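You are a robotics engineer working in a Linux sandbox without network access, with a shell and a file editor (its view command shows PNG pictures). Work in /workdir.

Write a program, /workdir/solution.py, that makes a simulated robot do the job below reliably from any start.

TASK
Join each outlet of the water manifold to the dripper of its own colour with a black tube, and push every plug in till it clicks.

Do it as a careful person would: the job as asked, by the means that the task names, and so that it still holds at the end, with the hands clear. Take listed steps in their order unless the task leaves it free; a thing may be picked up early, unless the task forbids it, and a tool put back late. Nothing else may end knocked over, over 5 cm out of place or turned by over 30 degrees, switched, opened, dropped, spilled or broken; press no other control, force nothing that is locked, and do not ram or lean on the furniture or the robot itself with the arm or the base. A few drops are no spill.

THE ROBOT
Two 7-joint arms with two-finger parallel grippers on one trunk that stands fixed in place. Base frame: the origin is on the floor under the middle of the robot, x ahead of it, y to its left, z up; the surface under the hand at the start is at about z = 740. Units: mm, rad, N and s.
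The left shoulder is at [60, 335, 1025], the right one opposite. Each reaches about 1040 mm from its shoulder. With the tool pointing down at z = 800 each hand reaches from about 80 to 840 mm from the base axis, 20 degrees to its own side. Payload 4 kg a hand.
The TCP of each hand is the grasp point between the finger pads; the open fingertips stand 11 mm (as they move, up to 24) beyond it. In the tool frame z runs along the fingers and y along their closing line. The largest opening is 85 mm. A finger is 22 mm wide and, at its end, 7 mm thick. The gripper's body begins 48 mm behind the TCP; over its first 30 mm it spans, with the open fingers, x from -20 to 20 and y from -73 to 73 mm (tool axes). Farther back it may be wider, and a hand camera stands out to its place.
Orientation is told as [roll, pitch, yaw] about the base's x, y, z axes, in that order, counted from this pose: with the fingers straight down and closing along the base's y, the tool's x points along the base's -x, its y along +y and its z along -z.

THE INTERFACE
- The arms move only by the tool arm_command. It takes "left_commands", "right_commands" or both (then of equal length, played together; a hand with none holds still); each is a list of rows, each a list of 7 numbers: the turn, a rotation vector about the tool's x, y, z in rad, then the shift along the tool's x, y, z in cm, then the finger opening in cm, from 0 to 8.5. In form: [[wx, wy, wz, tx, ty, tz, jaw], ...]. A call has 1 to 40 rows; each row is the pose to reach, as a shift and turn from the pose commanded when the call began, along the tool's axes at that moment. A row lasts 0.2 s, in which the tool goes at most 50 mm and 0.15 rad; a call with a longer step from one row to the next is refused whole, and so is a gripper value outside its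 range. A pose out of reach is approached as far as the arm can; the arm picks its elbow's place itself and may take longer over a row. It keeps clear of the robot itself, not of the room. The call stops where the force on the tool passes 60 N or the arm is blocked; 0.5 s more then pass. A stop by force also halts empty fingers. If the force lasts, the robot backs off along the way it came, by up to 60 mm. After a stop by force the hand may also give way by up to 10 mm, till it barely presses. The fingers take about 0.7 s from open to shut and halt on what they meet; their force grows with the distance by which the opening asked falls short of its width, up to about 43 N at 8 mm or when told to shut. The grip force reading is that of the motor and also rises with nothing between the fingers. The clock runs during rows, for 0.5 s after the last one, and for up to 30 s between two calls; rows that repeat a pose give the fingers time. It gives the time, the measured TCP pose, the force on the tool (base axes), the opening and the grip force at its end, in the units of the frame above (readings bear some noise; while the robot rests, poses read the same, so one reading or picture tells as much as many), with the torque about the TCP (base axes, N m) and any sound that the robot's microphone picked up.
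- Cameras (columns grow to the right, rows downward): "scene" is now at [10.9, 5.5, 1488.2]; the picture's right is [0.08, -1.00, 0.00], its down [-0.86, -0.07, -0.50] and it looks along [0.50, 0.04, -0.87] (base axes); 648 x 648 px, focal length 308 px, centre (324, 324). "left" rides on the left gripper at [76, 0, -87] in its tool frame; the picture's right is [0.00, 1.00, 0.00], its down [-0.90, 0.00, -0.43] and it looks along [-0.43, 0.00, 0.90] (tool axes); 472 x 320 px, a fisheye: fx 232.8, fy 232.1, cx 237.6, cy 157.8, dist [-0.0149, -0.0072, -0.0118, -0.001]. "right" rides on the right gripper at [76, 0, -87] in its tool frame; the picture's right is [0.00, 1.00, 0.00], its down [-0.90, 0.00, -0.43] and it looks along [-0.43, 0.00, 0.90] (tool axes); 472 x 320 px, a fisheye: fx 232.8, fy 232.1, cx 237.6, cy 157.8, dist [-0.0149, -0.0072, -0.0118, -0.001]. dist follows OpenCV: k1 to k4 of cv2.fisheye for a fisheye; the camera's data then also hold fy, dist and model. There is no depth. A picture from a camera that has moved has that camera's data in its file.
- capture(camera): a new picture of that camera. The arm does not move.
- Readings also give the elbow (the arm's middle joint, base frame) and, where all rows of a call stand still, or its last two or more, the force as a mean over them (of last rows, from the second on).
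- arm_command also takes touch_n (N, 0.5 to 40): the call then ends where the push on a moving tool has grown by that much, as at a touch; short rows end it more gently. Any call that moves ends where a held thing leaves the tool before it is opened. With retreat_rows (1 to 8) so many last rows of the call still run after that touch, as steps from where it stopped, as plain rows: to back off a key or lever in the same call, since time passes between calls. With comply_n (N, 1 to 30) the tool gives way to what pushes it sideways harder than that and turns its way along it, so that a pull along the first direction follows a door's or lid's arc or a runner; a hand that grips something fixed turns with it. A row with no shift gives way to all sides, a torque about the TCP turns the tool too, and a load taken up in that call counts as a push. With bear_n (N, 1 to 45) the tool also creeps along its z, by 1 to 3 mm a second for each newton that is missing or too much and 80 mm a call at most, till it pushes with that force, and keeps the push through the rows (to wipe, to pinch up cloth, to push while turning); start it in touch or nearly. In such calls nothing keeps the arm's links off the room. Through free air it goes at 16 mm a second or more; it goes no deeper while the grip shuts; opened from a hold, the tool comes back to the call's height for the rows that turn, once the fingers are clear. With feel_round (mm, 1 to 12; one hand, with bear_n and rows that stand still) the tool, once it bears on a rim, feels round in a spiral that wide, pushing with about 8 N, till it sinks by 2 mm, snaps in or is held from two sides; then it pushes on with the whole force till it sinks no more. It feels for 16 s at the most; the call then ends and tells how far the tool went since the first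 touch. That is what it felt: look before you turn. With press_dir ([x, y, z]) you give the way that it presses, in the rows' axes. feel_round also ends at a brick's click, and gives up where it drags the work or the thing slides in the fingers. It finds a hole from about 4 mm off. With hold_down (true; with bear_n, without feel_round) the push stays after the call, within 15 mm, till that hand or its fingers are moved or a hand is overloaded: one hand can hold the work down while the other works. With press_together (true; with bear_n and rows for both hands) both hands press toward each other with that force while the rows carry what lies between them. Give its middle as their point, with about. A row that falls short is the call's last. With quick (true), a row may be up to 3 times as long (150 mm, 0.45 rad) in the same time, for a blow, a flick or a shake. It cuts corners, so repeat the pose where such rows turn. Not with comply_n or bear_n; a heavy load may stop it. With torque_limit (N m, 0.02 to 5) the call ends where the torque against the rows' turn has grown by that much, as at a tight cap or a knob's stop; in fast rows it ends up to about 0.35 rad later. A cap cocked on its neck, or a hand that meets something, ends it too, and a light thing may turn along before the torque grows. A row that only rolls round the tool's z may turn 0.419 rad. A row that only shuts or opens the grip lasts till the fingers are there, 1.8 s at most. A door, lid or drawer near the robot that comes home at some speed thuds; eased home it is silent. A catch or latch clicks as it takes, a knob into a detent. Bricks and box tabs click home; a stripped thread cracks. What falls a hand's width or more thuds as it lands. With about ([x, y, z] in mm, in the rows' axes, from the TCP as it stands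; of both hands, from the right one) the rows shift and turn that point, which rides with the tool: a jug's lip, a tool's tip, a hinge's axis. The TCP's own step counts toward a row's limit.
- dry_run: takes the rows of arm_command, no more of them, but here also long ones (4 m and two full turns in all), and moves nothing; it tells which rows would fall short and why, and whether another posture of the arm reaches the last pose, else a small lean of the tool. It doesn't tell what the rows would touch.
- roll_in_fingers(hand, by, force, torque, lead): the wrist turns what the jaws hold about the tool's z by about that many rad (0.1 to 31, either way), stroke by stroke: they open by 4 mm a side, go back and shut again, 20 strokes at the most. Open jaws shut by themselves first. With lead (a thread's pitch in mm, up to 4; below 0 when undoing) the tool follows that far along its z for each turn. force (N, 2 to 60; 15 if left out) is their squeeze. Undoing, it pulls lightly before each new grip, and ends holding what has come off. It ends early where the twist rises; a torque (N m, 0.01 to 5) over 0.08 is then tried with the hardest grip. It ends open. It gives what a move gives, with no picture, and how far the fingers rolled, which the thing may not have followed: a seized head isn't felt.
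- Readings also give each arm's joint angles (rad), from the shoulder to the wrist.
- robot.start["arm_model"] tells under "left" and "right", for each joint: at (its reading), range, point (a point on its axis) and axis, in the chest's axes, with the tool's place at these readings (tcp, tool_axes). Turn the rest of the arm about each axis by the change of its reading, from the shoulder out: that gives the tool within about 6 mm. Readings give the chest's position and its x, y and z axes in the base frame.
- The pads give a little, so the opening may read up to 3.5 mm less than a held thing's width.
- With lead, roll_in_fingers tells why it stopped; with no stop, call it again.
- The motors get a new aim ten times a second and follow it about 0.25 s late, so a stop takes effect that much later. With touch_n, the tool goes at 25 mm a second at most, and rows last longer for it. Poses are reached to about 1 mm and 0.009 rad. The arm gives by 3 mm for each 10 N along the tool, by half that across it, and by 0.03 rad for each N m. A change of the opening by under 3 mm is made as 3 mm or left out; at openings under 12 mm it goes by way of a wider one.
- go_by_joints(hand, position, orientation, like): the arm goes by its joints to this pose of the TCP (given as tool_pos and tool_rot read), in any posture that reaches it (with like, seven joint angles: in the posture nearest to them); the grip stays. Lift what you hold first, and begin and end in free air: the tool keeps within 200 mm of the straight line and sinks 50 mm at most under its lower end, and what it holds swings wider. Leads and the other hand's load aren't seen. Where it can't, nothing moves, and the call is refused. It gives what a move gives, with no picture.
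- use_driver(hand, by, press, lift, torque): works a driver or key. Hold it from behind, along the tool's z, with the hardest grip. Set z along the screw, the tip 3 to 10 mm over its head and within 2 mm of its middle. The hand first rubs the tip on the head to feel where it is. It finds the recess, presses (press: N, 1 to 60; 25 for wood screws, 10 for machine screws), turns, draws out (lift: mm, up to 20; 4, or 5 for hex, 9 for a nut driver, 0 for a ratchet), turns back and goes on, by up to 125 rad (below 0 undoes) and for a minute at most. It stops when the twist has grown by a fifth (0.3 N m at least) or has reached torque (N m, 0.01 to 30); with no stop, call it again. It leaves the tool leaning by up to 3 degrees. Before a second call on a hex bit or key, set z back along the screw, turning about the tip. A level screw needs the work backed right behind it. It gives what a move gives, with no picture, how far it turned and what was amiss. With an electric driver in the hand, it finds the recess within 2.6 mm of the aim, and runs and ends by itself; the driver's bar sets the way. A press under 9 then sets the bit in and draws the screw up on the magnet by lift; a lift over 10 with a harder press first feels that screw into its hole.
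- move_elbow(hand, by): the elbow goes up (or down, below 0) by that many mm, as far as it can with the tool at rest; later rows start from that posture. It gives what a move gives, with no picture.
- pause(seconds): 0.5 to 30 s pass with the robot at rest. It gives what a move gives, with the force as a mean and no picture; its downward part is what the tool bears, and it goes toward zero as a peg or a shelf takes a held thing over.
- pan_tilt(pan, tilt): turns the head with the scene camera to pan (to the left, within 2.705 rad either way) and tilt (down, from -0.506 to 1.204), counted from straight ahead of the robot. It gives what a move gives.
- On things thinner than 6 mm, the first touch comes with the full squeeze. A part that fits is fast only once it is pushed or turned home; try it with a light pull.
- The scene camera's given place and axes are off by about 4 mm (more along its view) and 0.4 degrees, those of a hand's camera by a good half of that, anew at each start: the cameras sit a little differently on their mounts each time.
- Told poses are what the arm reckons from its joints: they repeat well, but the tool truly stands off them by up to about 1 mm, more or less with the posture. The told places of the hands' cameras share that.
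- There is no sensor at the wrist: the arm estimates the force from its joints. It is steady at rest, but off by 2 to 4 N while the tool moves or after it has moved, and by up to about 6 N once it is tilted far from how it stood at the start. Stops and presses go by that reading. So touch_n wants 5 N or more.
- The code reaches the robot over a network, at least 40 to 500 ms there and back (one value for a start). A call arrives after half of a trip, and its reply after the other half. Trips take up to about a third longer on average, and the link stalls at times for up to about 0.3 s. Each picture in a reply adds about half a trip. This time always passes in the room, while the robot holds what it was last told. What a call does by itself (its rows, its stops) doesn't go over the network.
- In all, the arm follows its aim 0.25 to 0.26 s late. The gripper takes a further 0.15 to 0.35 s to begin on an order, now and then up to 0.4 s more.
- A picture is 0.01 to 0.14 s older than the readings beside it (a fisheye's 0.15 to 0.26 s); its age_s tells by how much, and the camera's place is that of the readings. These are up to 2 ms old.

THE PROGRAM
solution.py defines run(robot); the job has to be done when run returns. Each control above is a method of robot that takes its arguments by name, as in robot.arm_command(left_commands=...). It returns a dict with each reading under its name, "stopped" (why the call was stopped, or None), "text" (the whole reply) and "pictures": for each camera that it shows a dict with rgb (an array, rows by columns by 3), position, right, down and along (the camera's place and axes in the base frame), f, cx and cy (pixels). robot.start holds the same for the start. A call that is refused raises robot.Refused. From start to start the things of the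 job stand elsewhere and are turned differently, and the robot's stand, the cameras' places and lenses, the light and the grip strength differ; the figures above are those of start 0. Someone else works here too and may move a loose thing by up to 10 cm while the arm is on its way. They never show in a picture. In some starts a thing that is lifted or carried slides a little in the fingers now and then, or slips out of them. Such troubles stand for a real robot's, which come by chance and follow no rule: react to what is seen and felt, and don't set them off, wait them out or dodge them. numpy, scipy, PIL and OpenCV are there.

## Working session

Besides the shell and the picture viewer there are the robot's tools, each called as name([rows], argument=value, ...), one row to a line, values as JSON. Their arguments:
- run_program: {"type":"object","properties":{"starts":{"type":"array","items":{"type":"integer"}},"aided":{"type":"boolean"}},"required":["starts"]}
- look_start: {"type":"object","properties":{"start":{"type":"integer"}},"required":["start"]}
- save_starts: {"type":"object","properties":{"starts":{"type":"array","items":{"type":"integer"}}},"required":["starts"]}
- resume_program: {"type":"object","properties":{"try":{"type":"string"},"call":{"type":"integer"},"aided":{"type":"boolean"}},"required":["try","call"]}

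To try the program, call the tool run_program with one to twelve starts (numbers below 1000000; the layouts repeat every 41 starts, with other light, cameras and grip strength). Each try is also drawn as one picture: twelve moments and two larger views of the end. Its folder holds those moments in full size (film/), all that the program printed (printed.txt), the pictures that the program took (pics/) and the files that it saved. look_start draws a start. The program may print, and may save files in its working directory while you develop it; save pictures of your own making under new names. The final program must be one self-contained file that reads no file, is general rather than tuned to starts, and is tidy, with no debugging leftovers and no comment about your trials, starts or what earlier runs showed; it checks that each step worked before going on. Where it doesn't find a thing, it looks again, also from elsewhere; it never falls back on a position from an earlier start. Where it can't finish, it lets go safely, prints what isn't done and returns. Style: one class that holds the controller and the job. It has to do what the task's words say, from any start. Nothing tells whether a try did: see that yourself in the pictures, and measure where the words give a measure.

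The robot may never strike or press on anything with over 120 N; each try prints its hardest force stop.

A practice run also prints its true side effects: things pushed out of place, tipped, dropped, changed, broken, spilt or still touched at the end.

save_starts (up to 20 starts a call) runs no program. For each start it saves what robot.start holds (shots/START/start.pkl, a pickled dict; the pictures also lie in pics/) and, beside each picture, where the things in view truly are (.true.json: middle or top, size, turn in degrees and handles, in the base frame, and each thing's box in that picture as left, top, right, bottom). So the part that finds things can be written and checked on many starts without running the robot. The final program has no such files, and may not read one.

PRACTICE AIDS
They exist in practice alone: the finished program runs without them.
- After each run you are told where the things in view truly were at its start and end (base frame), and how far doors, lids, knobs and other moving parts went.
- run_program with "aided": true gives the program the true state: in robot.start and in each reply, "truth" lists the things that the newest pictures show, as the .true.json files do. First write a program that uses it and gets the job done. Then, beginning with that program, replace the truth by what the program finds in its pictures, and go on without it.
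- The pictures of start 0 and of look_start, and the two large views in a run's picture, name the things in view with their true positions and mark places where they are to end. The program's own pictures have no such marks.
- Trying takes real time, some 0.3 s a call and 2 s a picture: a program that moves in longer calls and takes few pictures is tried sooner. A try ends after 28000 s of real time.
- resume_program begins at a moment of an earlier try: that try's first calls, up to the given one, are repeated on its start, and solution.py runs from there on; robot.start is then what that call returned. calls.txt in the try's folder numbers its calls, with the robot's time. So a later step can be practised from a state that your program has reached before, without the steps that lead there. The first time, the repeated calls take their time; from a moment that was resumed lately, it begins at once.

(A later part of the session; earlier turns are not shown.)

View /workdir/v/m.png

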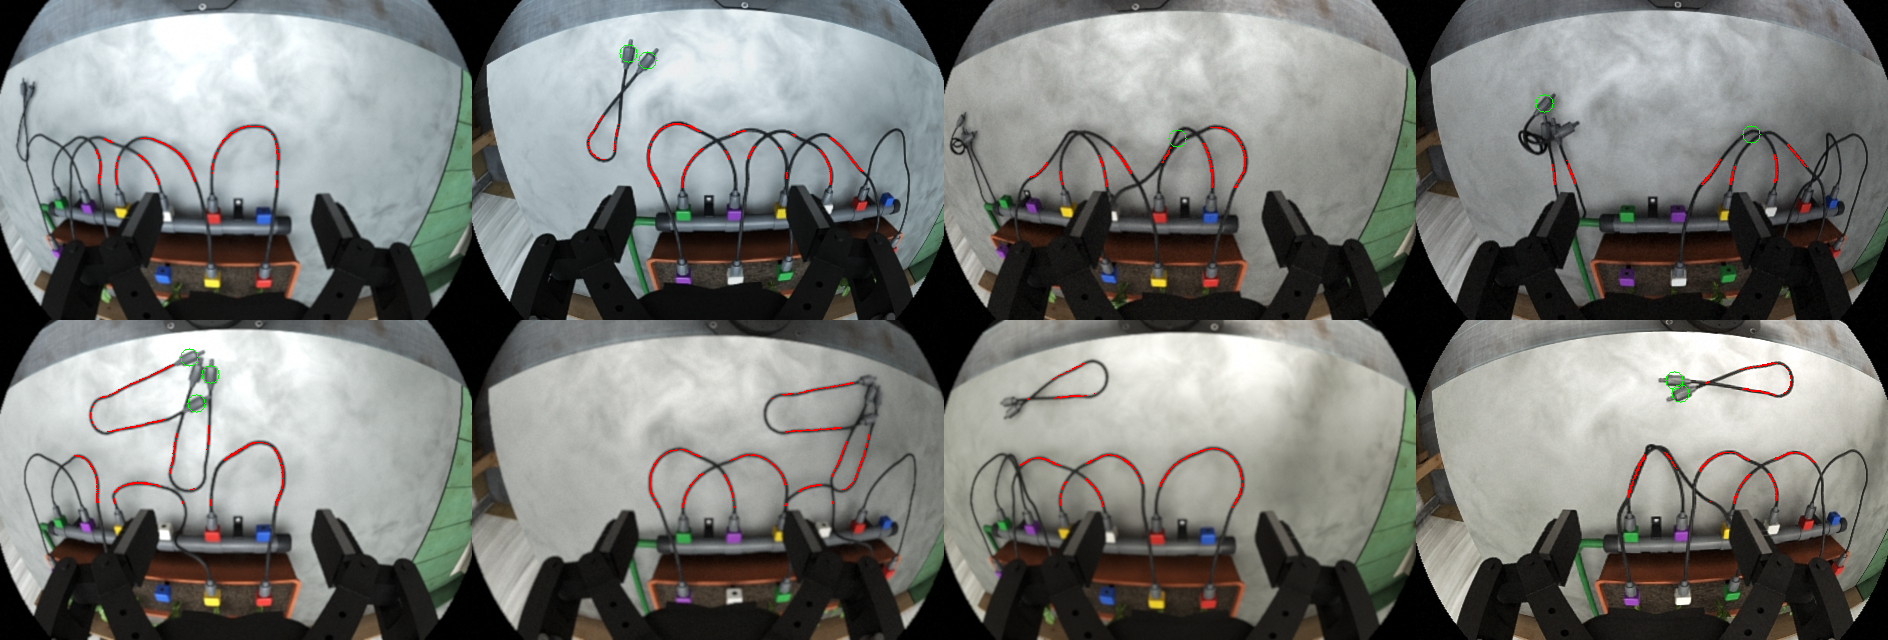

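```bash
cd /workdir && cat build.sh mk.sh && wc -l core.py job.py exp.py && cat core.py
```

```text
#!/bin/bash
cd /workdir
if [ "$1" = final ]; then cat core.py job.py | grep -v '#D$' | cat -s > /tmp/s.py; python3 - <<'P'
import re
s=''.join(l for l in open('/workdir/core.py').readlines()+open('/workdir/job.py').readlines() if not l.rstrip().endswith('#D'))
s=re.sub(r'\n\n\n+(    [^ ])',r'\n\n\1',s)
open('/workdir/solution.py','w').write(s)
P
else cat core.py job.py > solution.py; fi
python3 -c "import ast;ast.parse(open('/workdir/solution.py').read())" && wc -l solution.py
#!/bin/bash
# usage: mk.sh exp.py  -> solution.py = core + job (without run) + exp
cd /workdir; cat core.py job.py $1 > solution.py
  365 core.py
  522 job.py
   35 exp.py
  922 total
import itertools

import cv2
import numpy as np
from scipy.optimize import least_squares, linear_sum_assignment
from scipy.spatial.transform import Rotation

SIDE = {"left": 1, "right": -1}
TABLE = 740.0
DOWN = np.diag([-1.0, 1.0, -1.0])
COLUMNS = 6
SPACING = 76.0
SETBACK = (0.0, 70.0)
HEIGHT = (34.0, 104.0)
PLUG_Z = TABLE + 7.0
PLUG_PARTS = ((-30.0, -20.5, 2.3, 2.3), (-20.5, -12.5, 3.2, 4.5), (-12.5, 9.5, 7.6, 7.6), (9.5, 20.5, 2.7, 2.7))


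def frame(pose):
    return Rotation.from_euler("ZXY", [pose[5], pose[3], pose[4]]).as_matrix() @ DOWN


def heading(yaw):
    return np.array([np.cos(yaw), np.sin(yaw), 0.0])


def wrap(angle):
    return (angle + np.pi) % (2 * np.pi) - np.pi


def remount(picture, error):
    axes = np.array([picture["right"], picture["down"], picture["along"]])
    return dict(picture, eye=picture["position"] + error[:3] @ axes,
                axes=Rotation.from_rotvec(error[3:]).as_matrix() @ axes)


def project(view, points):
    q = (np.asarray(points, float) - view["eye"]) @ view["axes"].T
    if "dist" in view:
        radius = np.hypot(q[..., 0], q[..., 1]) + 1e-9
        angle = np.minimum(np.arctan2(radius, q[..., 2]), 1.4)
        scale = angle * np.polyval([*view["dist"][::-1], 1.0], angle ** 2) / radius
    else:
        scale = 1 / np.maximum(q[..., 2], 1.0)
    return q[..., :2] * scale[..., None] * [view["f"], view.get("fy", view["f"])] + [view["cx"], view["cy"]]


def grid(origin, first, second, along_first, along_second):
    return (np.asarray(origin, float) + along_first[:, None, None] * np.asarray(first, float)
            + along_second[None, :, None] * np.asarray(second, float))


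def sample(view, image, points, outside=0):
    pixels = project(view, points).astype(np.float32)
    return cv2.remap(image, pixels[..., 0], pixels[..., 1], cv2.INTER_LINEAR, borderValue=outside)


def lattice(place):
    """Hole centres [row, column] of the fixture at (x, y, yaw); row 0 are the outlets, column 0 is leftmost."""
    across = ((COLUMNS - 1) / 2 - np.arange(COLUMNS))[:, None] * SPACING * heading(place[2] + np.pi / 2)
    return np.array([[place[0], place[1], TABLE + up] + back * heading(place[2]) + across
                     for back, up in zip(SETBACK, HEIGHT)])


def coloured_spots(rgb):
    """Pixels of the small patches whose colour stands out most from their surroundings."""
    chroma = cv2.cvtColor(rgb.astype(np.float32) / 255, cv2.COLOR_RGB2Lab)[..., 1:].copy()
    contrast = np.linalg.norm(cv2.GaussianBlur(chroma, (0, 0), 2) - cv2.GaussianBlur(chroma, (0, 0), 5), axis=2)
    rows, columns = np.nonzero((contrast == cv2.dilate(contrast, np.ones((11, 11)))) & (contrast > 8))
    best = np.argsort(-contrast[rows, columns])[:30]
    return np.c_[columns[best], rows[best]].astype(float)


def rough_place(view):
    spots = coloured_spots(view["rgb"])
    if len(spots) < 7:
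        return None
    rays = np.c_[(spots - [view["cx"], view["cy"]]) / view["f"], np.ones(len(spots))] @ view["axes"]
    level = view["eye"] + rays * ((TABLE + HEIGHT[0] - view["eye"][2]) / rays[:, 2:])

    def misses(place):
        cubes = lattice(place).reshape(-1, 3) + 10 * heading(place[2]) + [0, 0, 4]
        offsets = project(view, cubes)[:, None] - spots
        nearest = np.linalg.norm(offsets, axis=2).argmin(1)
        return offsets[np.arange(len(cubes)), nearest]

    def misfit(place):
        return np.minimum(np.linalg.norm(misses(place), axis=1), 4).sum()

    guesses = []
    for (i, a), (j, b) in itertools.permutations(enumerate(level), 2):
        steps = round(np.linalg.norm(a - b) / SPACING)
        yaw = wrap(np.arctan2(a[1] - b[1], a[0] - b[0]) - np.pi / 2)
        if 2 <= steps < COLUMNS and abs(np.linalg.norm(a - b) - steps * SPACING) < 10 and abs(yaw) < 0.8:
            for column in range(COLUMNS - steps):
                middle = a - ((COLUMNS - 1) / 2 - column) * SPACING * heading(yaw + np.pi / 2) - 8 * heading(yaw)
                guesses.append([middle[0], middle[1], yaw])
    if not guesses:
        return None
    place = least_squares(lambda p: misses(p).ravel(), min(guesses, key=misfit), loss="cauchy",
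                          x_scale=[1, 1, 0.01]).x
    return place if (np.linalg.norm(misses(place), axis=1) < 3).sum() >= 8 else None


def face_patch(view, hole, yaw, half):
    """The picture laid on the socket's face, at 0.5 mm a pixel, and the points it was taken at."""
    steps = np.arange(-half, half + 0.25, 0.5)
    points = grid(hole, [0, 0, 1], heading(yaw + np.pi / 2), steps, steps)
    return sample(view, view["rgb"].astype(np.float32), points), points


def hole_response(view, hole, yaw, reach):
    """How much each spot within reach of the expected one looks like a dark hole in a plain face."""
    patch, points = face_patch(view, hole, yaw, reach + 8)
    light = patch.max(2)
    v, u = np.mgrid[-16:17, -16:17].reshape(2, -1) / 2
    radius = np.hypot(u, v)
    inside = radius <= 8
    shading = np.linalg.qr(np.c_[inside, u * inside, v * inside])[0]
    shape = np.clip(radius - 3, 0, 1.5) * inside
    shape -= shading @ (shading.T @ shape)

    def correlate(image, kernel):
        return cv2.filter2D(image.astype(float), -1, kernel.reshape(33, 33))[16:-16, 16:-16]

    spread = correlate(light ** 2, inside * 1.0) - sum(correlate(light, base) ** 2 for base in shading.T)
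    score = correlate(light, shape / np.linalg.norm(shape)) / np.sqrt(np.maximum(spread, 0) + 9 * inside.sum())
    return score, points[16:-16, 16:-16]


def faces_camera(view, hole, yaw):
    sight = view["eye"] - hole
    u, v = project(view, hole)
    return 30 < u < 442 and 15 < v < 300 and -sight @ heading(yaw) > 0.4 * np.linalg.norm(sight)


def find_holes(view, place, reach):
    """Pixels of the open holes, by (row, column); all are sought together first, then each by itself."""
    holes = lattice(place)
    maps = {key: hole_response(view, holes[key], place[2], reach) for key in np.ndindex(holes.shape[:2])
            if faces_camera(view, holes[key], place[2])}
    found = {}
    for key, (score, points) in maps.items():
        together = sum(cv2.dilate(np.maximum(other, 0) ** 3, np.ones((5, 5)))
                       for (row, _), (other, _) in maps.items() if row == key[0])
        shift = points[np.unravel_index(together.argmax(), score.shape)]
        score = np.where(np.linalg.norm(points - shift, axis=2) < 4, score, 0)
        if score.max() > 0.7:
            weight = np.maximum(score - 0.85 * score.max(), 0)
            found[key] = project(view, np.tensordot(weight, points) / weight.sum())
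    return found


def calibrate(pictures, place):
    """Fits the fixture's place and the hand cameras' mounting errors to the holes in (hand, picture) pairs."""
    prior = np.tile([2.0, 2.0, 3.0, 0.005, 0.005, 0.005], 2)

    def mounts(x):
        return dict(zip(SIDE, x[3:].reshape(2, 6)))

    def residuals(x):
        holes, out = lattice(x), [x[3:] / prior]
        for (hand, picture), found in zip(pictures, sightings):
            view = remount(picture, mounts(x)[hand])
            out += [(project(view, holes[key]) - pixel) / 0.5 for key, pixel in found.items()]
        return np.concatenate(out)

    def sight(x, reach):
        return [find_holes(remount(picture, mounts(x)[hand]), x, reach) for hand, picture in pictures]

    guesses = [np.r_[place + [ahead, 0, 0], np.zeros(12)] for ahead in (0, -12, 12, -24, 24, -36, 36)]
    x = max(guesses, key=lambda guess: sum(map(len, sight(guess, 16))))
    for reach in (16, 4):
        sightings = sight(x, reach)
        x = least_squares(residuals, x, loss="cauchy", f_scale=2.0, x_scale=np.r_[1, 1, 0.005, prior]).x
    good = np.linalg.norm(residuals(x)[12:].reshape(-1, 2), axis=1) < 3
    return x[:3], mounts(x), sightings, good


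def match_colours(views, sightings, place):
    """For each outlet's column, the column of the dripper whose face has the same colour."""
    holes = lattice(place)
    tints = np.zeros(holes.shape)
    for key in np.ndindex(holes.shape[:2]):
        faces = []
        for view in [view for view, found in zip(views, sightings) if key in found] or views:
            patch, points = face_patch(view, holes[key], place[2], 8)
            colour = np.median(patch[np.linalg.norm(points - holes[key], axis=2) > 5.5], axis=0) + 1
            faces.append(colour / np.linalg.norm(colour))
        tints[key] = np.median(faces, axis=0)
    return linear_sum_assignment(np.linalg.norm(tints[0][:, None] - tints[1], axis=2) ** 2)[1]


def table_edge(view, place):
    """The x at which the table ends in front of the manifold, or at which the view of it ends."""
    xs, ys = np.arange(place[0] - 150, place[0] - 450, -2.0), view["eye"][1] + np.arange(-200, 201.0, 4)
    points = grid([0, 0, TABLE], [1, 0, 0], [0, 1, 0], xs, ys)
    colour = np.log(sample(view, view["rgb"].astype(np.float32), points) + 5)
    step = np.median(np.linalg.norm(colour[3:] - colour[:-3], axis=2), axis=1)
    beyond = (step > max(0.1, 3 * np.median(step))) | (project(view, points[3:, len(ys) // 2])[:, 1] < 2)
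    return xs[2 + np.argmax(beyond)] if beyond.any() else xs[-1]


def shade_map(view, xs, ys):
    """Top view at the height of a lying plug: brightness as a share of the bare table's, and where it is seen."""
    points = grid([0, 0, PLUG_Z], [1, 0, 0], [0, 1, 0], xs, ys)
    light = sample(view, view["rgb"].astype(np.float32).mean(2), points)
    u, v = np.moveaxis(project(view, points), 2, 0)
    size = int(34 / (xs[1] - xs[0])) | 1
    smooth = cv2.GaussianBlur(light, (0, 0), 2 / (xs[1] - xs[0]))
    bare = cv2.GaussianBlur(cv2.morphologyEx(smooth, cv2.MORPH_CLOSE, np.ones((size, size), np.uint8)), (0, 0), size / 8)
    return light / (bare + 1), (np.hypot(u - 236, v - 160) < 225) & (v > 1) & (v < 200)


def plug_cover(place, shape):
    """Share of each cell of a picture that a plug covers; place takes its (along, across, up) to (column, row)."""
    canvas = np.zeros((4 * shape[0], 4 * shape[1]), np.uint8)
    angle = np.linspace(0, 2 * np.pi, 24, endpoint=False)
    ring = np.c_[0 * angle, np.cos(angle), np.sin(angle)]
    for start, end, start_radius, end_radius in PLUG_PARTS:
        pixels = place(np.r_[ring * start_radius + [start, 0, 0], ring * end_radius + [end, 0, 0]])
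        cv2.fillConvexPoly(canvas, cv2.convexHull(np.round((4 * pixels + 1.5) * 16).astype(np.int32)), 255, shift=4)
    return cv2.resize(canvas.astype(np.float32) / 255, shape[::-1], interpolation=cv2.INTER_AREA)


def plug_outline(along, across, slant=(0.0, 0.0)):
    """The top view of a lying plug, seen along a line that leans by slant from the vertical."""
    flatten = np.array([[0, 1], [1, 0], slant[::-1]])
    return plug_cover(lambda rims: (rims @ flatten - [across[0], along[0]]) / (along[1] - along[0]), (len(along), len(across)))


def refine(misfit, guess, scale, **options):
    """Least squares, with differences wide enough to reach across pixels."""
    steps = least_squares(lambda s: misfit(guess + (s - 10) * scale), np.full(len(guess), 10.0), diff_step=0.04, **options).x
    return guess + (steps - 10) * scale


def darkness(shade):
    return np.clip((0.92 - shade) / 0.3, 0, 1)


def plug_candidates(dark, cell):
    """(row, column, yaw) of the cells of a top view that look most like a plug's middle."""
    steps = np.arange(-round(28 / cell), round(28 / cell) + 1) * cell
    outline = plug_outline(steps, steps)
    near = cv2.dilate(outline, np.ones((int(9 / cell) | 1,) * 2, np.uint8)) * (steps[:, None] > -24)
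    scores = []
    yaws = np.radians(np.arange(0, 360, 10))
    for yaw in yaws:
        turn = cv2.getRotationMatrix2D((len(steps) // 2,) * 2, np.degrees(yaw), 1)
        shape, weight = (cv2.warpAffine(image.astype(np.float32), turn, outline.shape) for image in (outline, near))
        weight /= weight.sum()
        shape -= (shape * weight).sum()
        shape /= np.sqrt((shape ** 2 * weight).sum())
        spread = cv2.filter2D(dark ** 2, -1, weight) - cv2.filter2D(dark, -1, weight) ** 2
        scores.append(cv2.filter2D(dark, -1, shape * weight) / np.sqrt(np.maximum(spread, 0) + 0.01))
    best = np.max(scores, axis=0)
    peaks = (best == cv2.dilate(best, np.ones((int(14 / cell) | 1,) * 2, np.uint8))) & (best > 0.5)
    return [(row, column, yaws[np.argmax([score[row, column] for score in scores])])
            for row, column in zip(*np.nonzero(peaks))]


def plug_patch(shade, xs, ys, pose, along, across):
    points = grid([pose[0], pose[1], 0], heading(pose[2]), heading(pose[2] + np.pi / 2), along, across)
    cells = ((points[..., :2] - [xs[0], ys[0]]) / (xs[1] - xs[0])).astype(np.float32)
    return cv2.remap(shade, cells[..., 1], cells[..., 0], cv2.INTER_LINEAR, borderMode=cv2.BORDER_REPLICATE)


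def fit_plug(view, shade, xs, ys, guess):
    """Refines a plug's (x, y, yaw of its tip) by its outline, and rates it.

    match: how well the outline fits; paler: how much lighter it is than its tube; crowd: mm^2 of tube at its flanks.
    """
    along, across = np.arange(-25, 27.0), np.arange(-25, 26.0)
    sight = np.array([guess[0], guess[1], PLUG_Z]) - view["eye"]
    slant = [sight @ heading(guess[2] + turn) / -sight[2] for turn in (0, np.pi / 2)]
    outline = cv2.GaussianBlur(plug_outline(along, across, slant), (0, 0), 0.7)
    weight = cv2.dilate(outline, np.ones((7, 7), np.uint8))

    def misfit(pose):
        return (weight * (darkness(plug_patch(shade, xs, ys, pose, along, across)) - outline)).ravel()

    pose = refine(misfit, guess, [1, 1, 0.06], loss="soft_l1", f_scale=0.3, max_nfev=20)
    patch = plug_patch(shade, xs, ys, pose, along, across)
    body = patch[np.ix_(np.abs(along + 1.5) < 8, np.abs(across) < 5)]
    tube = plug_patch(shade, xs, ys, pose, np.arange(-32, -23.0), np.arange(-4, 5.0)).min(1)
    flanks = (np.abs(along[:, None] + 5) < 15) & (np.abs(across) < 24) & (cv2.dilate(outline, np.ones((5, 5))) < 0.1)
    return {"pose": pose, "match": 1 - (misfit(pose) ** 2).sum() / (outline ** 2).sum(),
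            "paler": np.percentile(body, 25) - np.median(tube), "crowd": float((patch[flanks] < 0.5).sum())}


def apart(first, second):
    return np.hypot(first[0] - second[0], first[1] - second[1])


def distinct(plugs):
    kept = []
    for plug in sorted(plugs, key=lambda plug: -plug["match"]):
        if all(apart(plug["pose"], other["pose"]) > 14 for other in kept):
            kept.append(plug)
    return kept


def find_plugs(view, low, high, cell):
    """Plugs that lie on the table between the corners low and high."""
    xs, ys = (np.arange(a - 40, b + 40, cell) for a, b in zip(low, high))
    shade, seen = shade_map(view, xs, ys)
    plugs = []
    for row, column, yaw in plug_candidates(darkness(shade), cell):
        if seen[row, column] and low[0] < xs[row] < high[0] and low[1] < ys[column] < high[1]:
            guesses = ([xs[row], ys[column], yaw], [xs[row] - 3 * np.cos(yaw), ys[column] - 3 * np.sin(yaw), yaw + np.pi])
            plug = max((fit_plug(view, shade, xs, ys, np.array(guess)) for guess in guesses), key=lambda fit: fit["match"])
            if plug["match"] > 0.86 or (plug["match"] > 0.7 and plug["paler"] > 0.15):
                plugs.append(plug)
    return distinct(plugs)


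def plug_axes(rise):
    """A held plug's along, across and up in the tool's frame, where its tip rises by that angle."""
    return np.array([[-np.cos(rise), 0, -np.sin(rise)], [0, 1, 0], [np.sin(rise), 0, -np.cos(rise)]])


def held_plug(view, middle):
    """How a plug sits in the fingers: its middle, the angle by which its tip rises, and the misfit of that.

    The view is given in the tool's frame and has the bare table behind the plug; middle is where that was last known.
    """
    corner = np.round(project(view, middle)).astype(int) - [8, 38]
    light = view["rgb"][corner[1]:corner[1] + 76, corner[0]:corner[0] + 17].mean(2)
    bare = np.interp(np.arange(76), [15, 56], [np.percentile(light[:15], 90), np.percentile(light[56:], 90)])
    dark = darkness(light / (bare[:, None] + 1))
    slide = np.cross(middle - view["eye"], [0, 1, 0]) / np.linalg.norm(middle - view["eye"])

    def misfit(x):
        centre = middle + x[0] * slide + [0, x[1], 0]
        cover = plug_cover(lambda rims: project(view, rims @ plug_axes(x[2]) + centre) - corner, dark.shape)
        return (dark - cv2.GaussianBlur(cover, (0, 0), 0.7)).ravel()

    guesses = np.array(list(itertools.product(range(-6, 7), [0], np.arange(-0.7, 0.75, 0.1))))
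    x = refine(misfit, min(guesses, key=lambda guess: (misfit(guess) ** 2).sum()), [1, 1, 0.1])
    return middle + x[0] * slide, x[2], (misfit(x) ** 2).sum()


def find_strands(view, low, high):
    """(x, y, yaw) of the places between the corners where a tube lies with room for a finger on either side."""
    xs, ys = (np.arange(a, b, 1.25) for a, b in zip(low, high))
    shade, seen = shade_map(view, xs, ys)
    dark = ((shade < 0.65) | ~seen).astype(np.float32)
    steps = np.arange(-24, 25) * 1.25
    strands = []
    for yaw in np.radians(np.arange(0, 180, 12)):
        along, across = (np.abs(steps[:, None] * np.cos(turn) + steps * np.sin(turn)) for turn in (yaw, yaw + np.pi / 2))
        line, flanks = (cv2.filter2D(dark, -1, mask / mask.sum(), borderType=cv2.BORDER_REPLICATE)
                        for mask in ((along < 14) & (across < 1.3), (along < 14) & (np.abs(across - 14) < 8)))
        strands += [np.array([xs[row], ys[column], yaw]) for row, column in zip(*np.nonzero((line > 0.9) & (flanks < 0.01)))]
    return strands


def room_map(view, xs, ys):
    """For each cell of the table, the distance to the nearest thing or unseen spot."""
    shade, seen = shade_map(view, xs, ys)
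    clear = (cv2.GaussianBlur(shade, (0, 0), 0.7) > 0.7) & seen
    return cv2.distanceTransform(clear.astype(np.uint8), cv2.DIST_L2, 5) * (xs[1] - xs[0])
```

```bash
cd /workdir && cat job.py
```

```text
OTHER = {"left": "right", "right": "left"}
CLEAR_Z = 920.0
HANG_Z = 1140.0
GAP = 30.0
SEATED = 11.0
CALIBRATION_VIEWS = ((140, 150, 960, 0, 0, 0), (30, 115, 885, 0, -0.2, 0), (70, 170, 900, -0.35, 0, 1.2))
SURVEY_VIEWS = ((140, 150, 960), (140, 380, 960), (60, 130, 930), (190, 130, 900))
SPAN = 305.0
LAYING_PATH = ((0.15, 260), (0.45, 170), (0.75, 80), (0.9, 40), (1.0, 25))
OTHER_LAYINGS = ((-60.0, 200.0), (-60.0, SPAN), (0.0, 200.0), (30.0, SPAN))
POSTURE = [-0.45, 0.33, -0.8, 1.75, 0.25, 1.3, 1.95]
PUSHES = [(depth, tilt) for depth in (24, 34) for tilt in (-0.03, -0.09, -0.15, -0.21, -0.06, 0.03, 0.09, 0.15)]


def reaches(hand, pose):
    wrist = pose[:3] - 310 * frame(pose)[:, 2]
    return 258 < np.linalg.norm(wrist - [60, 335 * SIDE[hand], 1025]) < 715


def at_height(pose, z):
    return np.array([*pose[:2], z, *pose[3:]], float)


def shifted(pose, by):
    return pose + np.r_[by, 0, 0, 0]


class Job:
    def __init__(self, robot):
        self.robot = robot
        self.state = robot.start
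        self.sounds = []
        self.aim = {hand: np.zeros(6) for hand in SIDE}
        self.jaw = {hand: 85.0 for hand in SIDE}
        self.lean = {hand: 0.0 for hand in SIDE}
        self.tip = {hand: np.zeros(3) for hand in SIDE}
        self.place = self.ahead = self.holes = self.mounts = self.edge = None
        self.pairs = []
        self.seated = set()
        self.bad_hold = set()
        self.failures = []
        self.curl = 0.0
        self.span = SPAN
        self.layings = self.misses = 0

    def log(self, *a):  #D
        print(f"{self.state['time']:6.1f}", *[np.round(x, 2).tolist() if isinstance(x, (np.ndarray, float, np.floating)) else x for x in a], file=open("log.txt", "a"))  #D

    def truth(self, what, hand):  #D
        if "truth" not in self.robot.start: return  #D
        T = [t for t in self.robot.capture(camera=hand)["truth"] if t["name"] == "tube plug"]  #D
        p = self.pose(hand)  #D
        t = min(T, key=lambda t: np.linalg.norm(np.array(t["centre"]) - p[:3]))  #D
        self.log("  TRUTH", what, hand, frame(p).T @ (np.array(t["centre"]) - p[:3]), t["centre"][2], "tilt", t["tilt"], p[3:5])  #D

    # Controller

    def note(self, reply):
        self.state = reply
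        if reply.get("heard"): self.log("heard", reply["heard"])  #D
        self.sounds.append(str(reply.get("heard") or ""))

    def heard(self, sound, since):
        return any(sound in sounds for sounds in self.sounds[since:])

    def capture(self, camera):
        reply = self.robot.capture(camera=camera)
        self.sounds.append(str(reply.get("heard") or ""))
        return reply["pictures"][camera]

    def view(self, hand):
        return remount(self.capture(hand), self.mounts[hand])

    def pose(self, hand):
        """The measured [x, y, z, roll, pitch, yaw] of a hand, its yaw counted on through whole turns."""
        yaw, roll, pitch = Rotation.from_euler("xyz", self.state[hand + "_tool_rot"]).as_euler("ZXY")
        last = self.aim[hand][5]
        return np.array([*self.state[hand + "_tool_pos"], roll, pitch, last + wrap(yaw - last)])

    def row(self, hand, pose):
        back = frame(self.aim[hand]).T
        turn = Rotation.from_matrix(back @ frame(pose)).as_rotvec()
        return [*map(float, turn), *map(float, back @ (pose - self.aim[hand])[:3] / 10), self.jaw[hand] / 10]

    def move(self, paths, step=40.0, loaded=False, **guard):
        """Takes the hands through their poses together; tells whether they went all the way.

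        A loaded hand is sprung back from its aim, so it goes on from that aim and isn't expected to arrive.
        """
        if not loaded:
            self.aim.update({hand: self.pose(hand) for hand in paths})
        tracks = {hand: [self.aim[hand]] for hand in paths}
        for leg in range(max(map(len, paths.values()))):
            ways = {hand: np.array(path[min(leg, len(path) - 1)], float) - tracks[hand][-1] for hand, path in paths.items()}
            rows = int(max(max(np.linalg.norm(way[:3]) / step, np.abs(way[3:]).sum() / 0.14) for way in ways.values())) + 1
            for hand, track in tracks.items():
                track += list(track[-1] + np.outer(np.arange(1, rows + 1) / rows, ways[hand]))
        tracks = {hand: track[1:] + track[-1:] for hand, track in tracks.items()}
        for first in range(0, len(tracks[next(iter(paths))]), 22):
            parts = {hand: track[first:first + 22] for hand, track in tracks.items()}
            commands = {hand + "_commands": [self.row(hand, pose) for pose in part] for hand, part in parts.items()}
            self.note(self.robot.arm_command(**commands, **guard))
            self.aim.update({hand: part[-1] for hand, part in parts.items()})
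            errors = np.abs([self.pose(hand) - self.aim[hand] for hand in paths])
            if self.state["stopped"] or (not loaded and (errors[:, :3].max() > 12 or errors[:, 3:].max() > 0.1)):
                for h in paths: self.log("  short", h, self.aim[h], self.pose(h) - self.aim[h], str(self.state["stopped"])[:75], self.state[h + "_wrist_force"], self.state[h + "_joint angles"])  #D
                self.aim.update({hand: self.pose(hand) for hand in paths})
                return False
        return True

    def grip(self, hand, opening):
        self.jaw[hand] = opening
        self.note(self.robot.arm_command(**{hand + "_commands": [self.row(hand, self.aim[hand])]}))

    def holds(self, hand):
        return self.jaw[hand] == 0 and 11 < self.state[hand + "_opening"] < 19

    def over(self, hand, goal):
        """The way to a goal that passes above the tubes and the manifold."""
        here = self.pose(hand)
        return [at_height(here, max(here[2], CLEAR_Z)), at_height(goal, max(goal[2], CLEAR_Z)), goal]

    def aside(self, hand, y):
        """The way that takes an empty hand clear of the other one, which is to work at y."""
        side = SIDE[hand]
        return self.over(hand, np.array([420, side * max(300, side * y + 300), 980, 0, 0, side * np.pi / 2]))

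    def home(self, x=420, y=300):
        """Raises both empty hands and brings the arms into the posture that leaves the wrists room to turn."""
        for hand, side in SIDE.items():
            self.move({hand: [at_height(self.pose(hand), max(self.pose(hand)[2], 1000))]})
            goal = np.array([x, y * side, 1020, 0, 0, 0.8 * side], float)
            try:
                self.note(self.robot.go_by_joints(hand=hand, position=goal[:3].tolist(), orientation=goal[3:].tolist(), like=POSTURE))
                self.aim[hand] = goal
            except self.robot.Refused:
                self.log("refused home", hand)  #D
                self.move({hand: [goal]})
            self.log("home", hand, self.pose(hand), self.state[hand + "_joint angles"])  #D

    def at(self, back, left, z):
        return np.array([*self.place[:2], z]) - back * heading(self.place[2]) + left * heading(self.place[2] + np.pi / 2)

    # Looking

    def locate(self):
        """Finds the sockets, the table's edge and the pairs of equal colour."""
        for x, y, tilt in ((420, 300, 0.95), (380, 420, 0.85), (350, 450, 1.1)):
            self.home(x, y)
            self.note(self.robot.pan_tilt(pan=0, tilt=tilt))
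            self.place = rough_place(remount(self.capture("scene"), np.zeros(6)))
            if self.place is None:
                continue
            pictures = self.socket_pictures()
            self.place, self.mounts, sightings, good = calibrate(pictures, self.place)
            self.log("place", self.place, good.sum(), [len(s) for s in sightings])  #D
            if good.sum() >= 20:
                views = [remount(picture, self.mounts[hand]) for hand, picture in pictures]
                self.holes, self.ahead = lattice(self.place), heading(self.place[2])
                self.edge = np.mean([table_edge(view, self.place) for view in views[:2]])
                self.plan(list(match_colours(views, sightings, self.place)))
                return True
        return False

    def socket_pictures(self):
        pictures = []
        for back, out, z, roll, pitch, yaw in CALIBRATION_VIEWS:
            self.move({hand: [[*self.at(back, out * side, z), roll * side, pitch, self.place[2] + yaw * side]]
                       for hand, side in SIDE.items()})
            pictures += [(hand, self.capture(hand)) for hand in SIDE]
        return pictures

    def plan(self, drippers):
        """Orders the pairs so that an outlet is plugged before a tube hangs over it from the dripper above."""
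        columns = list(range(COLUMNS))[::1 if self.place[1] < 0 else -1]
        column = columns[0]
        while columns:
            column = column if column in columns else columns[0]
            columns.remove(column)
            outlet = drippers.index(column)
            self.pairs.append(dict(zip(SIDE, sorted([(0, outlet), (1, column)], key=lambda socket: socket[1]))))
            column = outlet
        self.log("edge", self.edge, "pairs", [list(p.values()) for p in self.pairs])  #D

    def survey(self, back, out, z):
        self.jaw = {hand: 85.0 for hand in SIDE}
        goals = {hand: self.at(back, out * side, z) for hand, side in SIDE.items()}
        self.move({hand: self.over(hand, np.r_[goal, 0, 0, SIDE[hand] * np.clip((abs(goal[1]) - 250) / 250, 0, 0.8)])
                   for hand, goal in goals.items()})
        return distinct([plug for hand in SIDE for plug in self.plugs_in(self.view(hand))])

    def plugs_in(self, view):
        return find_plugs(view, (self.edge, view["eye"][1] - 270), (self.place[0] - 22, view["eye"][1] + 270), 1.25)

    # Getting a tube into both hands

    def setbacks(self, spot):
        return sum(apart(spot, other) < 25 for other in self.failures)

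    def priority(self, plug):
        """Lower is better: a plug that lies free, but where a fitted tube will soon cover it."""
        x, y, _ = plug["pose"]
        spans = [sorted(self.holes[socket][1] for socket in pair.values()) for pair in self.open_pairs()]
        covered = next((turn for turn, (low, high) in enumerate(spans)
                        if low - 45 < y < high + 45 and x > self.place[0] - 170), 3)
        return (min(covered, 3) + min(plug["crowd"], 150) / 25 + 8 * (1 - plug["match"]) + abs(y) / 1000
                + 4 * self.setbacks(plug["pose"]))

    def grasp_pose(self, hand, plug):
        """Fingertips just above the table and just behind the plug's middle; the camera is on the tube's side."""
        yaw = SIDE[hand] * ((SIDE[hand] * plug[2] + 0.2) % (2 * np.pi) - 0.2)
        for pitch in (0, -0.12, 0.12, -0.24, 0.24):
            pose = np.array([plug[0], plug[1], PLUG_Z, 0, pitch, yaw])
            pose = shifted(pose, -5 * heading(yaw) - (18.7 + 11 * abs(pitch)) * frame(pose)[:, 2])
            if reaches(hand, pose):
                return pose
        return None

    def pick(self, hand, plug):
        """Takes a lying plug, after a close look at it."""
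        grasp = self.grasp_pose(hand, plug)
        self.jaw[hand] = GAP
        if grasp is None or not self.move({hand: self.over(hand, shifted(grasp, [0, 0, 60] + 20 * heading(plug[2])))}):
            return False
        again = [seen["pose"] for seen in find_plugs(self.view(hand), plug[:2] - 25, plug[:2] + 25, 1.0)
                 if apart(seen["pose"], plug) < 12 and abs(wrap(seen["pose"][2] - plug[2])) < 0.4]
        self.log("pick", hand, plug, [np.round(a - plug, 2).tolist() for a in again])  #D
        grasp = self.grasp_pose(hand, again[0]) if again else None
        if grasp is None:
            return False
        self.move({hand: [shifted(grasp, [0, 0, 25])]})
        self.truth('lying', hand)  #D
        self.move({hand: [grasp]}, step=5, touch_n=8)
        if self.pose(hand)[2] < grasp[2] + 3:
            self.grip(hand, 0)
        self.log("  grasp", self.pose(hand) - grasp, self.state[hand + "_opening"], self.state[hand + "_wrist_force"])  #D
        if not self.holds(hand):
            self.grip(hand, GAP)
            self.move({hand: [at_height(grasp, CLEAR_Z)]})
            return False
        self.truth('gripped', hand)  #D
        self.lean[hand] = grasp[4]
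        tip = np.array([*again[0][:2], PLUG_Z]) + PLUG_PARTS[-1][1] * heading(again[0][2])
        self.tip[hand] = frame(grasp).T @ (tip - self.pose(hand)[:3]) * [1, 0, 1]
        return True

    def take_tube(self):
        """Takes one plug of a loose tube and draws the tube out from among the others."""
        plugs = []
        for view in SURVEY_VIEWS:
            plugs = distinct(plugs + self.survey(*view))
            if any(not self.setbacks(plug["pose"]) for plug in plugs):
                break
        self.log("survey", [(*np.round(p["pose"][:2]).astype(int).tolist(), round(float(self.priority(p)), 1)) for p in plugs])  #D
        if not plugs:
            return False
        plug = min(plugs, key=self.priority)["pose"]
        self.failures.append(plug)
        hand = "left" if plug[1] > 0 else "right"
        side = SIDE[hand]
        self.move({OTHER[hand]: self.aside(OTHER[hand], plug[1])})
        if not self.pick(hand, plug):
            return True
        across = [(other["pose"] - plug)[:2] @ heading(plug[2] + np.pi / 2)[:2] for other in plugs
                  if 25 < apart(other["pose"], plug) < 60]
        self.curl, self.span = -side * 30.0 * np.sign(sum(np.sign(across))), SPAN
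        self.layings = self.misses = 0
        here = self.pose(hand)
        front = np.array([min(here[0], max(self.edge + 40, 330)), here[1], 840, 0, here[4], here[5]])
        hang = np.array([max(self.edge + 70, 330), here[1], HANG_Z, 0, here[4], side * np.pi / 2])
        if self.move({hand: [shifted(here, [0, 0, 35]), front, hang]}, touch_n=10):
            self.failures.pop()
        elif self.holds(hand):
            self.bad_hold.add(hand)
        return True

    def laying_path(self, hand, spot):
        """The way of a hand that lowers a hanging tube and lays it along the table's edge, its far plug at spot.

        A kinked tube spans less; then the hand ends leaning back, to leave room for the other one.
        """
        side, x = SIDE[hand], max(spot[0] - self.curl, self.edge + 45)
        path = [np.array([x, spot[1] + side * out * self.span, 785 + up * self.span / SPAN, 0, self.lean[hand], side * np.pi / 2])
                for out, up in LAYING_PATH]
        path[-1][4] += np.clip((270 - self.span) / 130, 0, 0.9)
        return [at_height(path[0], HANG_Z), *path]

    def laying_spot(self, hand, view):
        side = SIDE[hand]
        xs, ys = np.arange(self.edge - 20, self.place[0] - 30, 2.0), np.arange(-400, 400, 2.0)
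        room = np.minimum(room_map(view, xs, ys), xs[:, None] - self.edge)

        def merit(spot):
            track = room[np.searchsorted(xs, spot[0]), np.abs(ys - spot[1] + side * 15) < 50]
            return (min(track.min(), 70) + track.mean() / 10 - abs(spot[1]) / 25 - 25 * self.setbacks(spot)
                    - 100 * sum(not reaches(hand, pose) for pose in self.laying_path(hand, spot)))

        spot = max((np.array([self.edge + inward, side * y]) for inward in range(55, 130, 10)
                    for y in range(-220, 160, 10)), key=merit)
        self.log("spot", spot, merit(spot), "curl", self.curl)  #D
        return spot

    def take_other_end(self, hand):
        """Lays the held tube out so that its far plug lies free, and takes that with the other hand."""
        side, other = SIDE[hand], OTHER[hand]
        x = max(self.edge + 70, 330)
        hang = [[x, y, HANG_Z, 0, self.lean[hand], side * np.pi / 2] for y in (side * max(side * self.pose(hand)[1], 0), side * 330)]
        self.jaw[other] = 85.0
        if not (self.move({hand: hang}, step=30)
                and self.move({other: self.over(other, np.array([self.place[0] - 140, -side * 70, 960, 0, 0, 0]))})):
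            return
        view = self.view(other)
        spot = self.laying_spot(hand, view)
        before = self.plugs_in(view)
        self.failures.append(spot)
        path = self.laying_path(hand, spot)
        lookout = np.array([self.place[0] - 140, spot[1] - side * 50, 960, 0, 0, -side * 0.2])
        if not (self.move({other: self.over(other, shifted(lookout, [0, -side * 270, 0]) - [0, 0, 0, 0, 0, side * 0.7])})
                and self.move({hand: path}, step=25) and self.move({other: [lookout]})):
            return

        def doubt(plug):
            x, y, yaw = plug["pose"]
            span = apart((x, y), path[-1])
            lay_there = any(apart(old["pose"], (x, y)) < 6 and abs(wrap(old["pose"][2] - yaw)) < 0.2 for old in before)
            return (abs(span - self.span) / 200 + abs(wrap(yaw + side * np.pi / 2)) / 2 + 8 * (1 - plug["match"])
                    + 3 * (lay_there or not 100 < span < 350))

        self.capture("scene")  #D
        plugs = self.plugs_in(self.view(other))
        self.log("landed", [(np.round(p["pose"], 2).tolist(), p["crowd"], round(float(doubt(p)), 1)) for p in plugs if doubt(p) < 3])  #D
        plug = min(plugs, key=doubt, default=None)
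        if plug is None or doubt(plug) > 3:
            self.curl, self.span = OTHER_LAYINGS[self.misses % len(OTHER_LAYINGS)]
            self.misses += 1
            return
        span = apart(plug["pose"], path[-1])
        cramped = span < min(245, self.span - 30)
        self.curl, self.span = plug["pose"][0] - path[-1][0], min(span, SPAN)
        self.layings += 1
        self.jaw[other] = GAP
        if not cramped and plug["crowd"] < 50 * self.layings and self.pick(other, plug["pose"]):
            if self.joined(hand):
                self.failures.pop()
            else:
                self.bad_hold.add(other)

    def joined(self, hand):
        """Tells whether both hands have the same tube, by drawing it gently taut."""
        side, other = SIDE[hand], OTHER[hand]
        here, there = self.pose(hand), self.pose(other)
        slack, near, far = ([here[0], here[1] - side * span, CLEAR_Z, 0, self.lean[other], -side * np.pi / 2]
                            for span in (270, 320, 420))
        if not self.move({hand: [here, at_height(here, 880), [*here[:2], CLEAR_Z, 0, self.lean[hand], here[5]]],
                          other: [shifted(there, [0, 0, 30]), [here[0], here[1] - side * 290, 880, *there[3:]], near]}):
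            return False
        self.truth('lifted', other)  #D
        taut = not self.move({other: [far]}, step=4, touch_n=6)
        self.log("  taut", taut, abs(self.pose(other)[1] - self.pose(hand)[1]), self.state[other + "_wrist_force"], self.state[hand + "_wrist_force"])  #D
        self.move({other: [slack]})
        self.truth('after taut', other); self.truth('after taut', hand)  #D
        return taut

    def put_down(self, hand):
        """Lowers what the hand has to the table, in front of the fitted tubes, and lets it go."""
        self.log("put down", hand, self.pose(hand), self.state[hand + "_opening"])  #D
        if self.state[hand + "_opening"] > 2:
            if self.holds(OTHER[hand]):
                self.move({each: [np.r_[self.edge + 110, self.pose(each)[1:]]] for each in SIDE})
            here = self.pose(hand)
            self.move({hand: [np.r_[max(here[0], self.edge + 110), here[1], 785, 0, here[4:]]]}, touch_n=10)
        self.grip(hand, GAP)
        self.move({hand: [at_height(self.pose(hand), CLEAR_Z)]})
        self.bad_hold.discard(hand)

    # Plugging

    def holding(self, hand, tip, roll, tilt=0.0, turn=0.0):
        """The hand's pose that has its plug's tip at a point; it leans outward by roll and turns outward by turn."""
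        pose = np.array([*tip, -SIDE[hand] * roll, self.lean[hand] + tilt, self.place[2] + SIDE[hand] * turn])
        return shifted(pose, -frame(pose) @ self.tip[hand])

    def plug_tip(self, hand):
        return self.pose(hand)[:3] + frame(self.pose(hand)) @ self.tip[hand]

    def roll_for(self, hand, socket):
        """How far the hand has to lean outward to reach a socket, and to keep clear of the other hand at an outlet."""
        rolls = np.arange(0 if socket[0] else 0.2, 0.8, 0.04)
        deep = self.holes[socket] + 22 * self.ahead
        return next((roll for roll in rolls if reaches(hand, self.holding(hand, deep, roll))), rolls[-1])

    def line_up(self, hand, socket, depth):
        """Brings the hand to where its plug's tip is depth into the socket; the other hand carries the far plug along."""
        side, other = SIDE[hand], OTHER[hand]
        hole = self.holes[socket]
        goal = self.holding(hand, hole + depth * self.ahead + [0, 0, 0.8], self.roll_for(hand, socket))
        paths = {hand: [at_height(goal, CLEAR_Z)]}
        if self.holds(other):
            beside = self.at(30, hole[1] - self.place[1] - side * 205, CLEAR_Z - 20)
            paths[other] = [self.holding(other, beside, 0.35, turn=0.3)]
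        elif not self.move({other: self.aside(other, goal[1])}):
            return False
        self.log("line up", hand, socket, goal)  #D
        return (self.move(paths) and self.move({hand: [shifted(goal, [0, 0, 45])]}, step=25)
                and self.move({hand: [goal]}, step=5, touch_n=10))

    def push_home(self, hand, mouth, roll):
        """Pushes the plug in, rocking it in case it sits askew in the fingers, till it clicks or misses the hole."""
        since = len(self.sounds)
        for depth, tilt in PUSHES:
            self.move({hand: [self.holding(hand, mouth + depth * self.ahead, roll, tilt)]}, step=3, loaded=True)
            self.log("  push", depth, tilt, self.plug_tip(hand) - mouth, self.state[hand + "_wrist_force"], self.state[hand + "_moment"][1], self.state[hand + "_opening"])  #D
            if self.heard("snap", since) or not self.holds(hand) or (self.plug_tip(hand) - mouth) @ self.ahead < 4:
                return

    def plug_in(self, hand, socket):
        """Pushes the held plug in till it clicks and lets go of it."""
        mouth, roll = self.holes[socket] + [0, 0, 0.8], self.roll_for(hand, socket)
        since = len(self.sounds)
        if self.line_up(hand, socket, -8):
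            self.capture(hand); self.truth('lined up', hand)  #D
            self.push_home(hand, mouth, roll)
            if self.holds(hand) and not self.heard("snap", since):
                self.move({hand: [self.holding(hand, mouth - 3 * self.ahead, roll)]}, step=4, loaded=True)
                self.note(self.robot.arm_command(**{hand + "_commands": [self.row(hand, self.aim[hand])] * 2}, bear_n=14,
                                                 feel_round=7, press_dir=(frame(self.aim[hand]).T @ self.ahead).tolist()))
                self.aim[hand] = self.pose(hand)
                found = self.plug_tip(hand) - mouth
                self.log("  feel", found, self.pose(hand)[3:], self.state[hand + "_wrist_force"], self.state["stopped"])  #D
                if self.holds(hand) and not self.heard("snap", since):
                    self.push_home(hand, mouth + found - found @ self.ahead * self.ahead, roll)
        if self.heard("snap", since):
            self.seated.add(socket)
            self.let_go(hand)
            self.capture("scene")  #D
        else:
            self.bad_hold.add(hand)
            self.move({hand: [shifted(self.pose(hand), -25 * self.ahead)]}, step=4, loaded=True)
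            self.move({hand: [at_height(self.pose(hand), CLEAR_Z)]})

    def let_go(self, hand):
        """Takes the load off a seated plug, opens the fingers and draws them away."""
        self.move({hand: [self.pose(hand)]}, step=5, loaded=True)
        self.grip(hand, GAP)
        clear = shifted(self.pose(hand), -35 * frame(self.pose(hand))[:, 2])
        self.move({hand: [clear, at_height(clear, CLEAR_Z + 30)]})

    def unplug(self, hand, socket):
        """Takes a seated plug out again, to get at a tube whose other plug was lost."""
        self.log("unplug", hand, socket)  #D
        self.jaw[hand], self.lean[hand], self.tip[hand] = GAP, 0.0, np.array([-25.5, 0, 18.7])
        since = len(self.sounds)
        if self.line_up(hand, socket, SEATED):
            self.grip(hand, 0)
        for depth in (-25, -45):
            if self.holds(hand) and not self.heard("pop", since):
                tip = self.holes[socket] + depth * self.ahead
                self.move({hand: [self.holding(hand, tip, self.roll_for(hand, socket))]}, step=3, loaded=True)
                self.log("  pull", self.plug_tip(hand) - self.holes[socket], self.state[hand + "_wrist_force"], self.state[hand + "_opening"])  #D
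        if self.heard("pop", since):
            self.seated.discard(socket)
            self.move({hand: [shifted(self.pose(hand), -10 * self.ahead), at_height(self.pose(hand), CLEAR_Z)]})
        else:
            self.let_go(hand)

    def connect(self, pair):
        """Joins two sockets, {hand: socket}; each round does the next step from how things stand."""
        for _ in range(24):
            seated = [hand for hand in SIDE if pair[hand] in self.seated]
            held = [hand for hand in SIDE if self.holds(hand) and hand not in self.bad_hold]
            spoilt = [hand for hand in SIDE if self.jaw[hand] == 0 and hand not in held]
            self.log("state", seated, held, spoilt)  #D
            if len(seated) == 2:
                return True
            if len(seated) + len(held) == 2:
                hand = min(held, key=pair.get)
                self.plug_in(hand, pair[hand])
            elif spoilt and not (seated and self.holds(spoilt[0])):
                self.put_down(spoilt[0])
            elif seated:
                self.unplug(seated[0], pair[seated[0]])
            elif held:
                self.take_other_end(held[0])
            elif not self.take_tube():
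                return False
        return False

    def free_hands(self):
        for hand in SIDE:
            if self.jaw[hand] == 0:
                self.put_down(hand)
        self.jaw = {hand: 85.0 for hand in SIDE}
        self.home()

    def inspect(self):
        """Strikes the sockets that are seen to be open from the seated ones."""
        for out in (60, 150, 240):
            self.move({hand: self.over(hand, np.r_[self.at(150, (out if side > 0 else 300 - out) * side, 960), 0, 0, self.place[2]]) for hand, side in SIDE.items()})
            self.log("open", [sorted(find_holes(self.view(hand), self.place, 2)) for hand in SIDE])  #D

    def open_pairs(self):
        return [pair for pair in self.pairs if not self.seated.issuperset(pair.values())]

    def run(self):
        if not self.locate():
            print("Not done: the manifold wasn't found.")
            return
        for _ in range(2):
            for pair in self.open_pairs():
                if not self.connect(pair):
                    self.free_hands()
        self.inspect()
        self.free_hands()
        self.capture("scene")  #D
        for pair in self.open_pairs():
            outlet, dripper = (column + 1 for _, column in sorted(pair.values()))
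            print(f"Not done: outlet {outlet} isn't joined to dripper {dripper}, counted from the left.")
        print("time", self.state["time"], "seated", len(self.seated))  #D


def run(robot):
    Job(robot).run()
```

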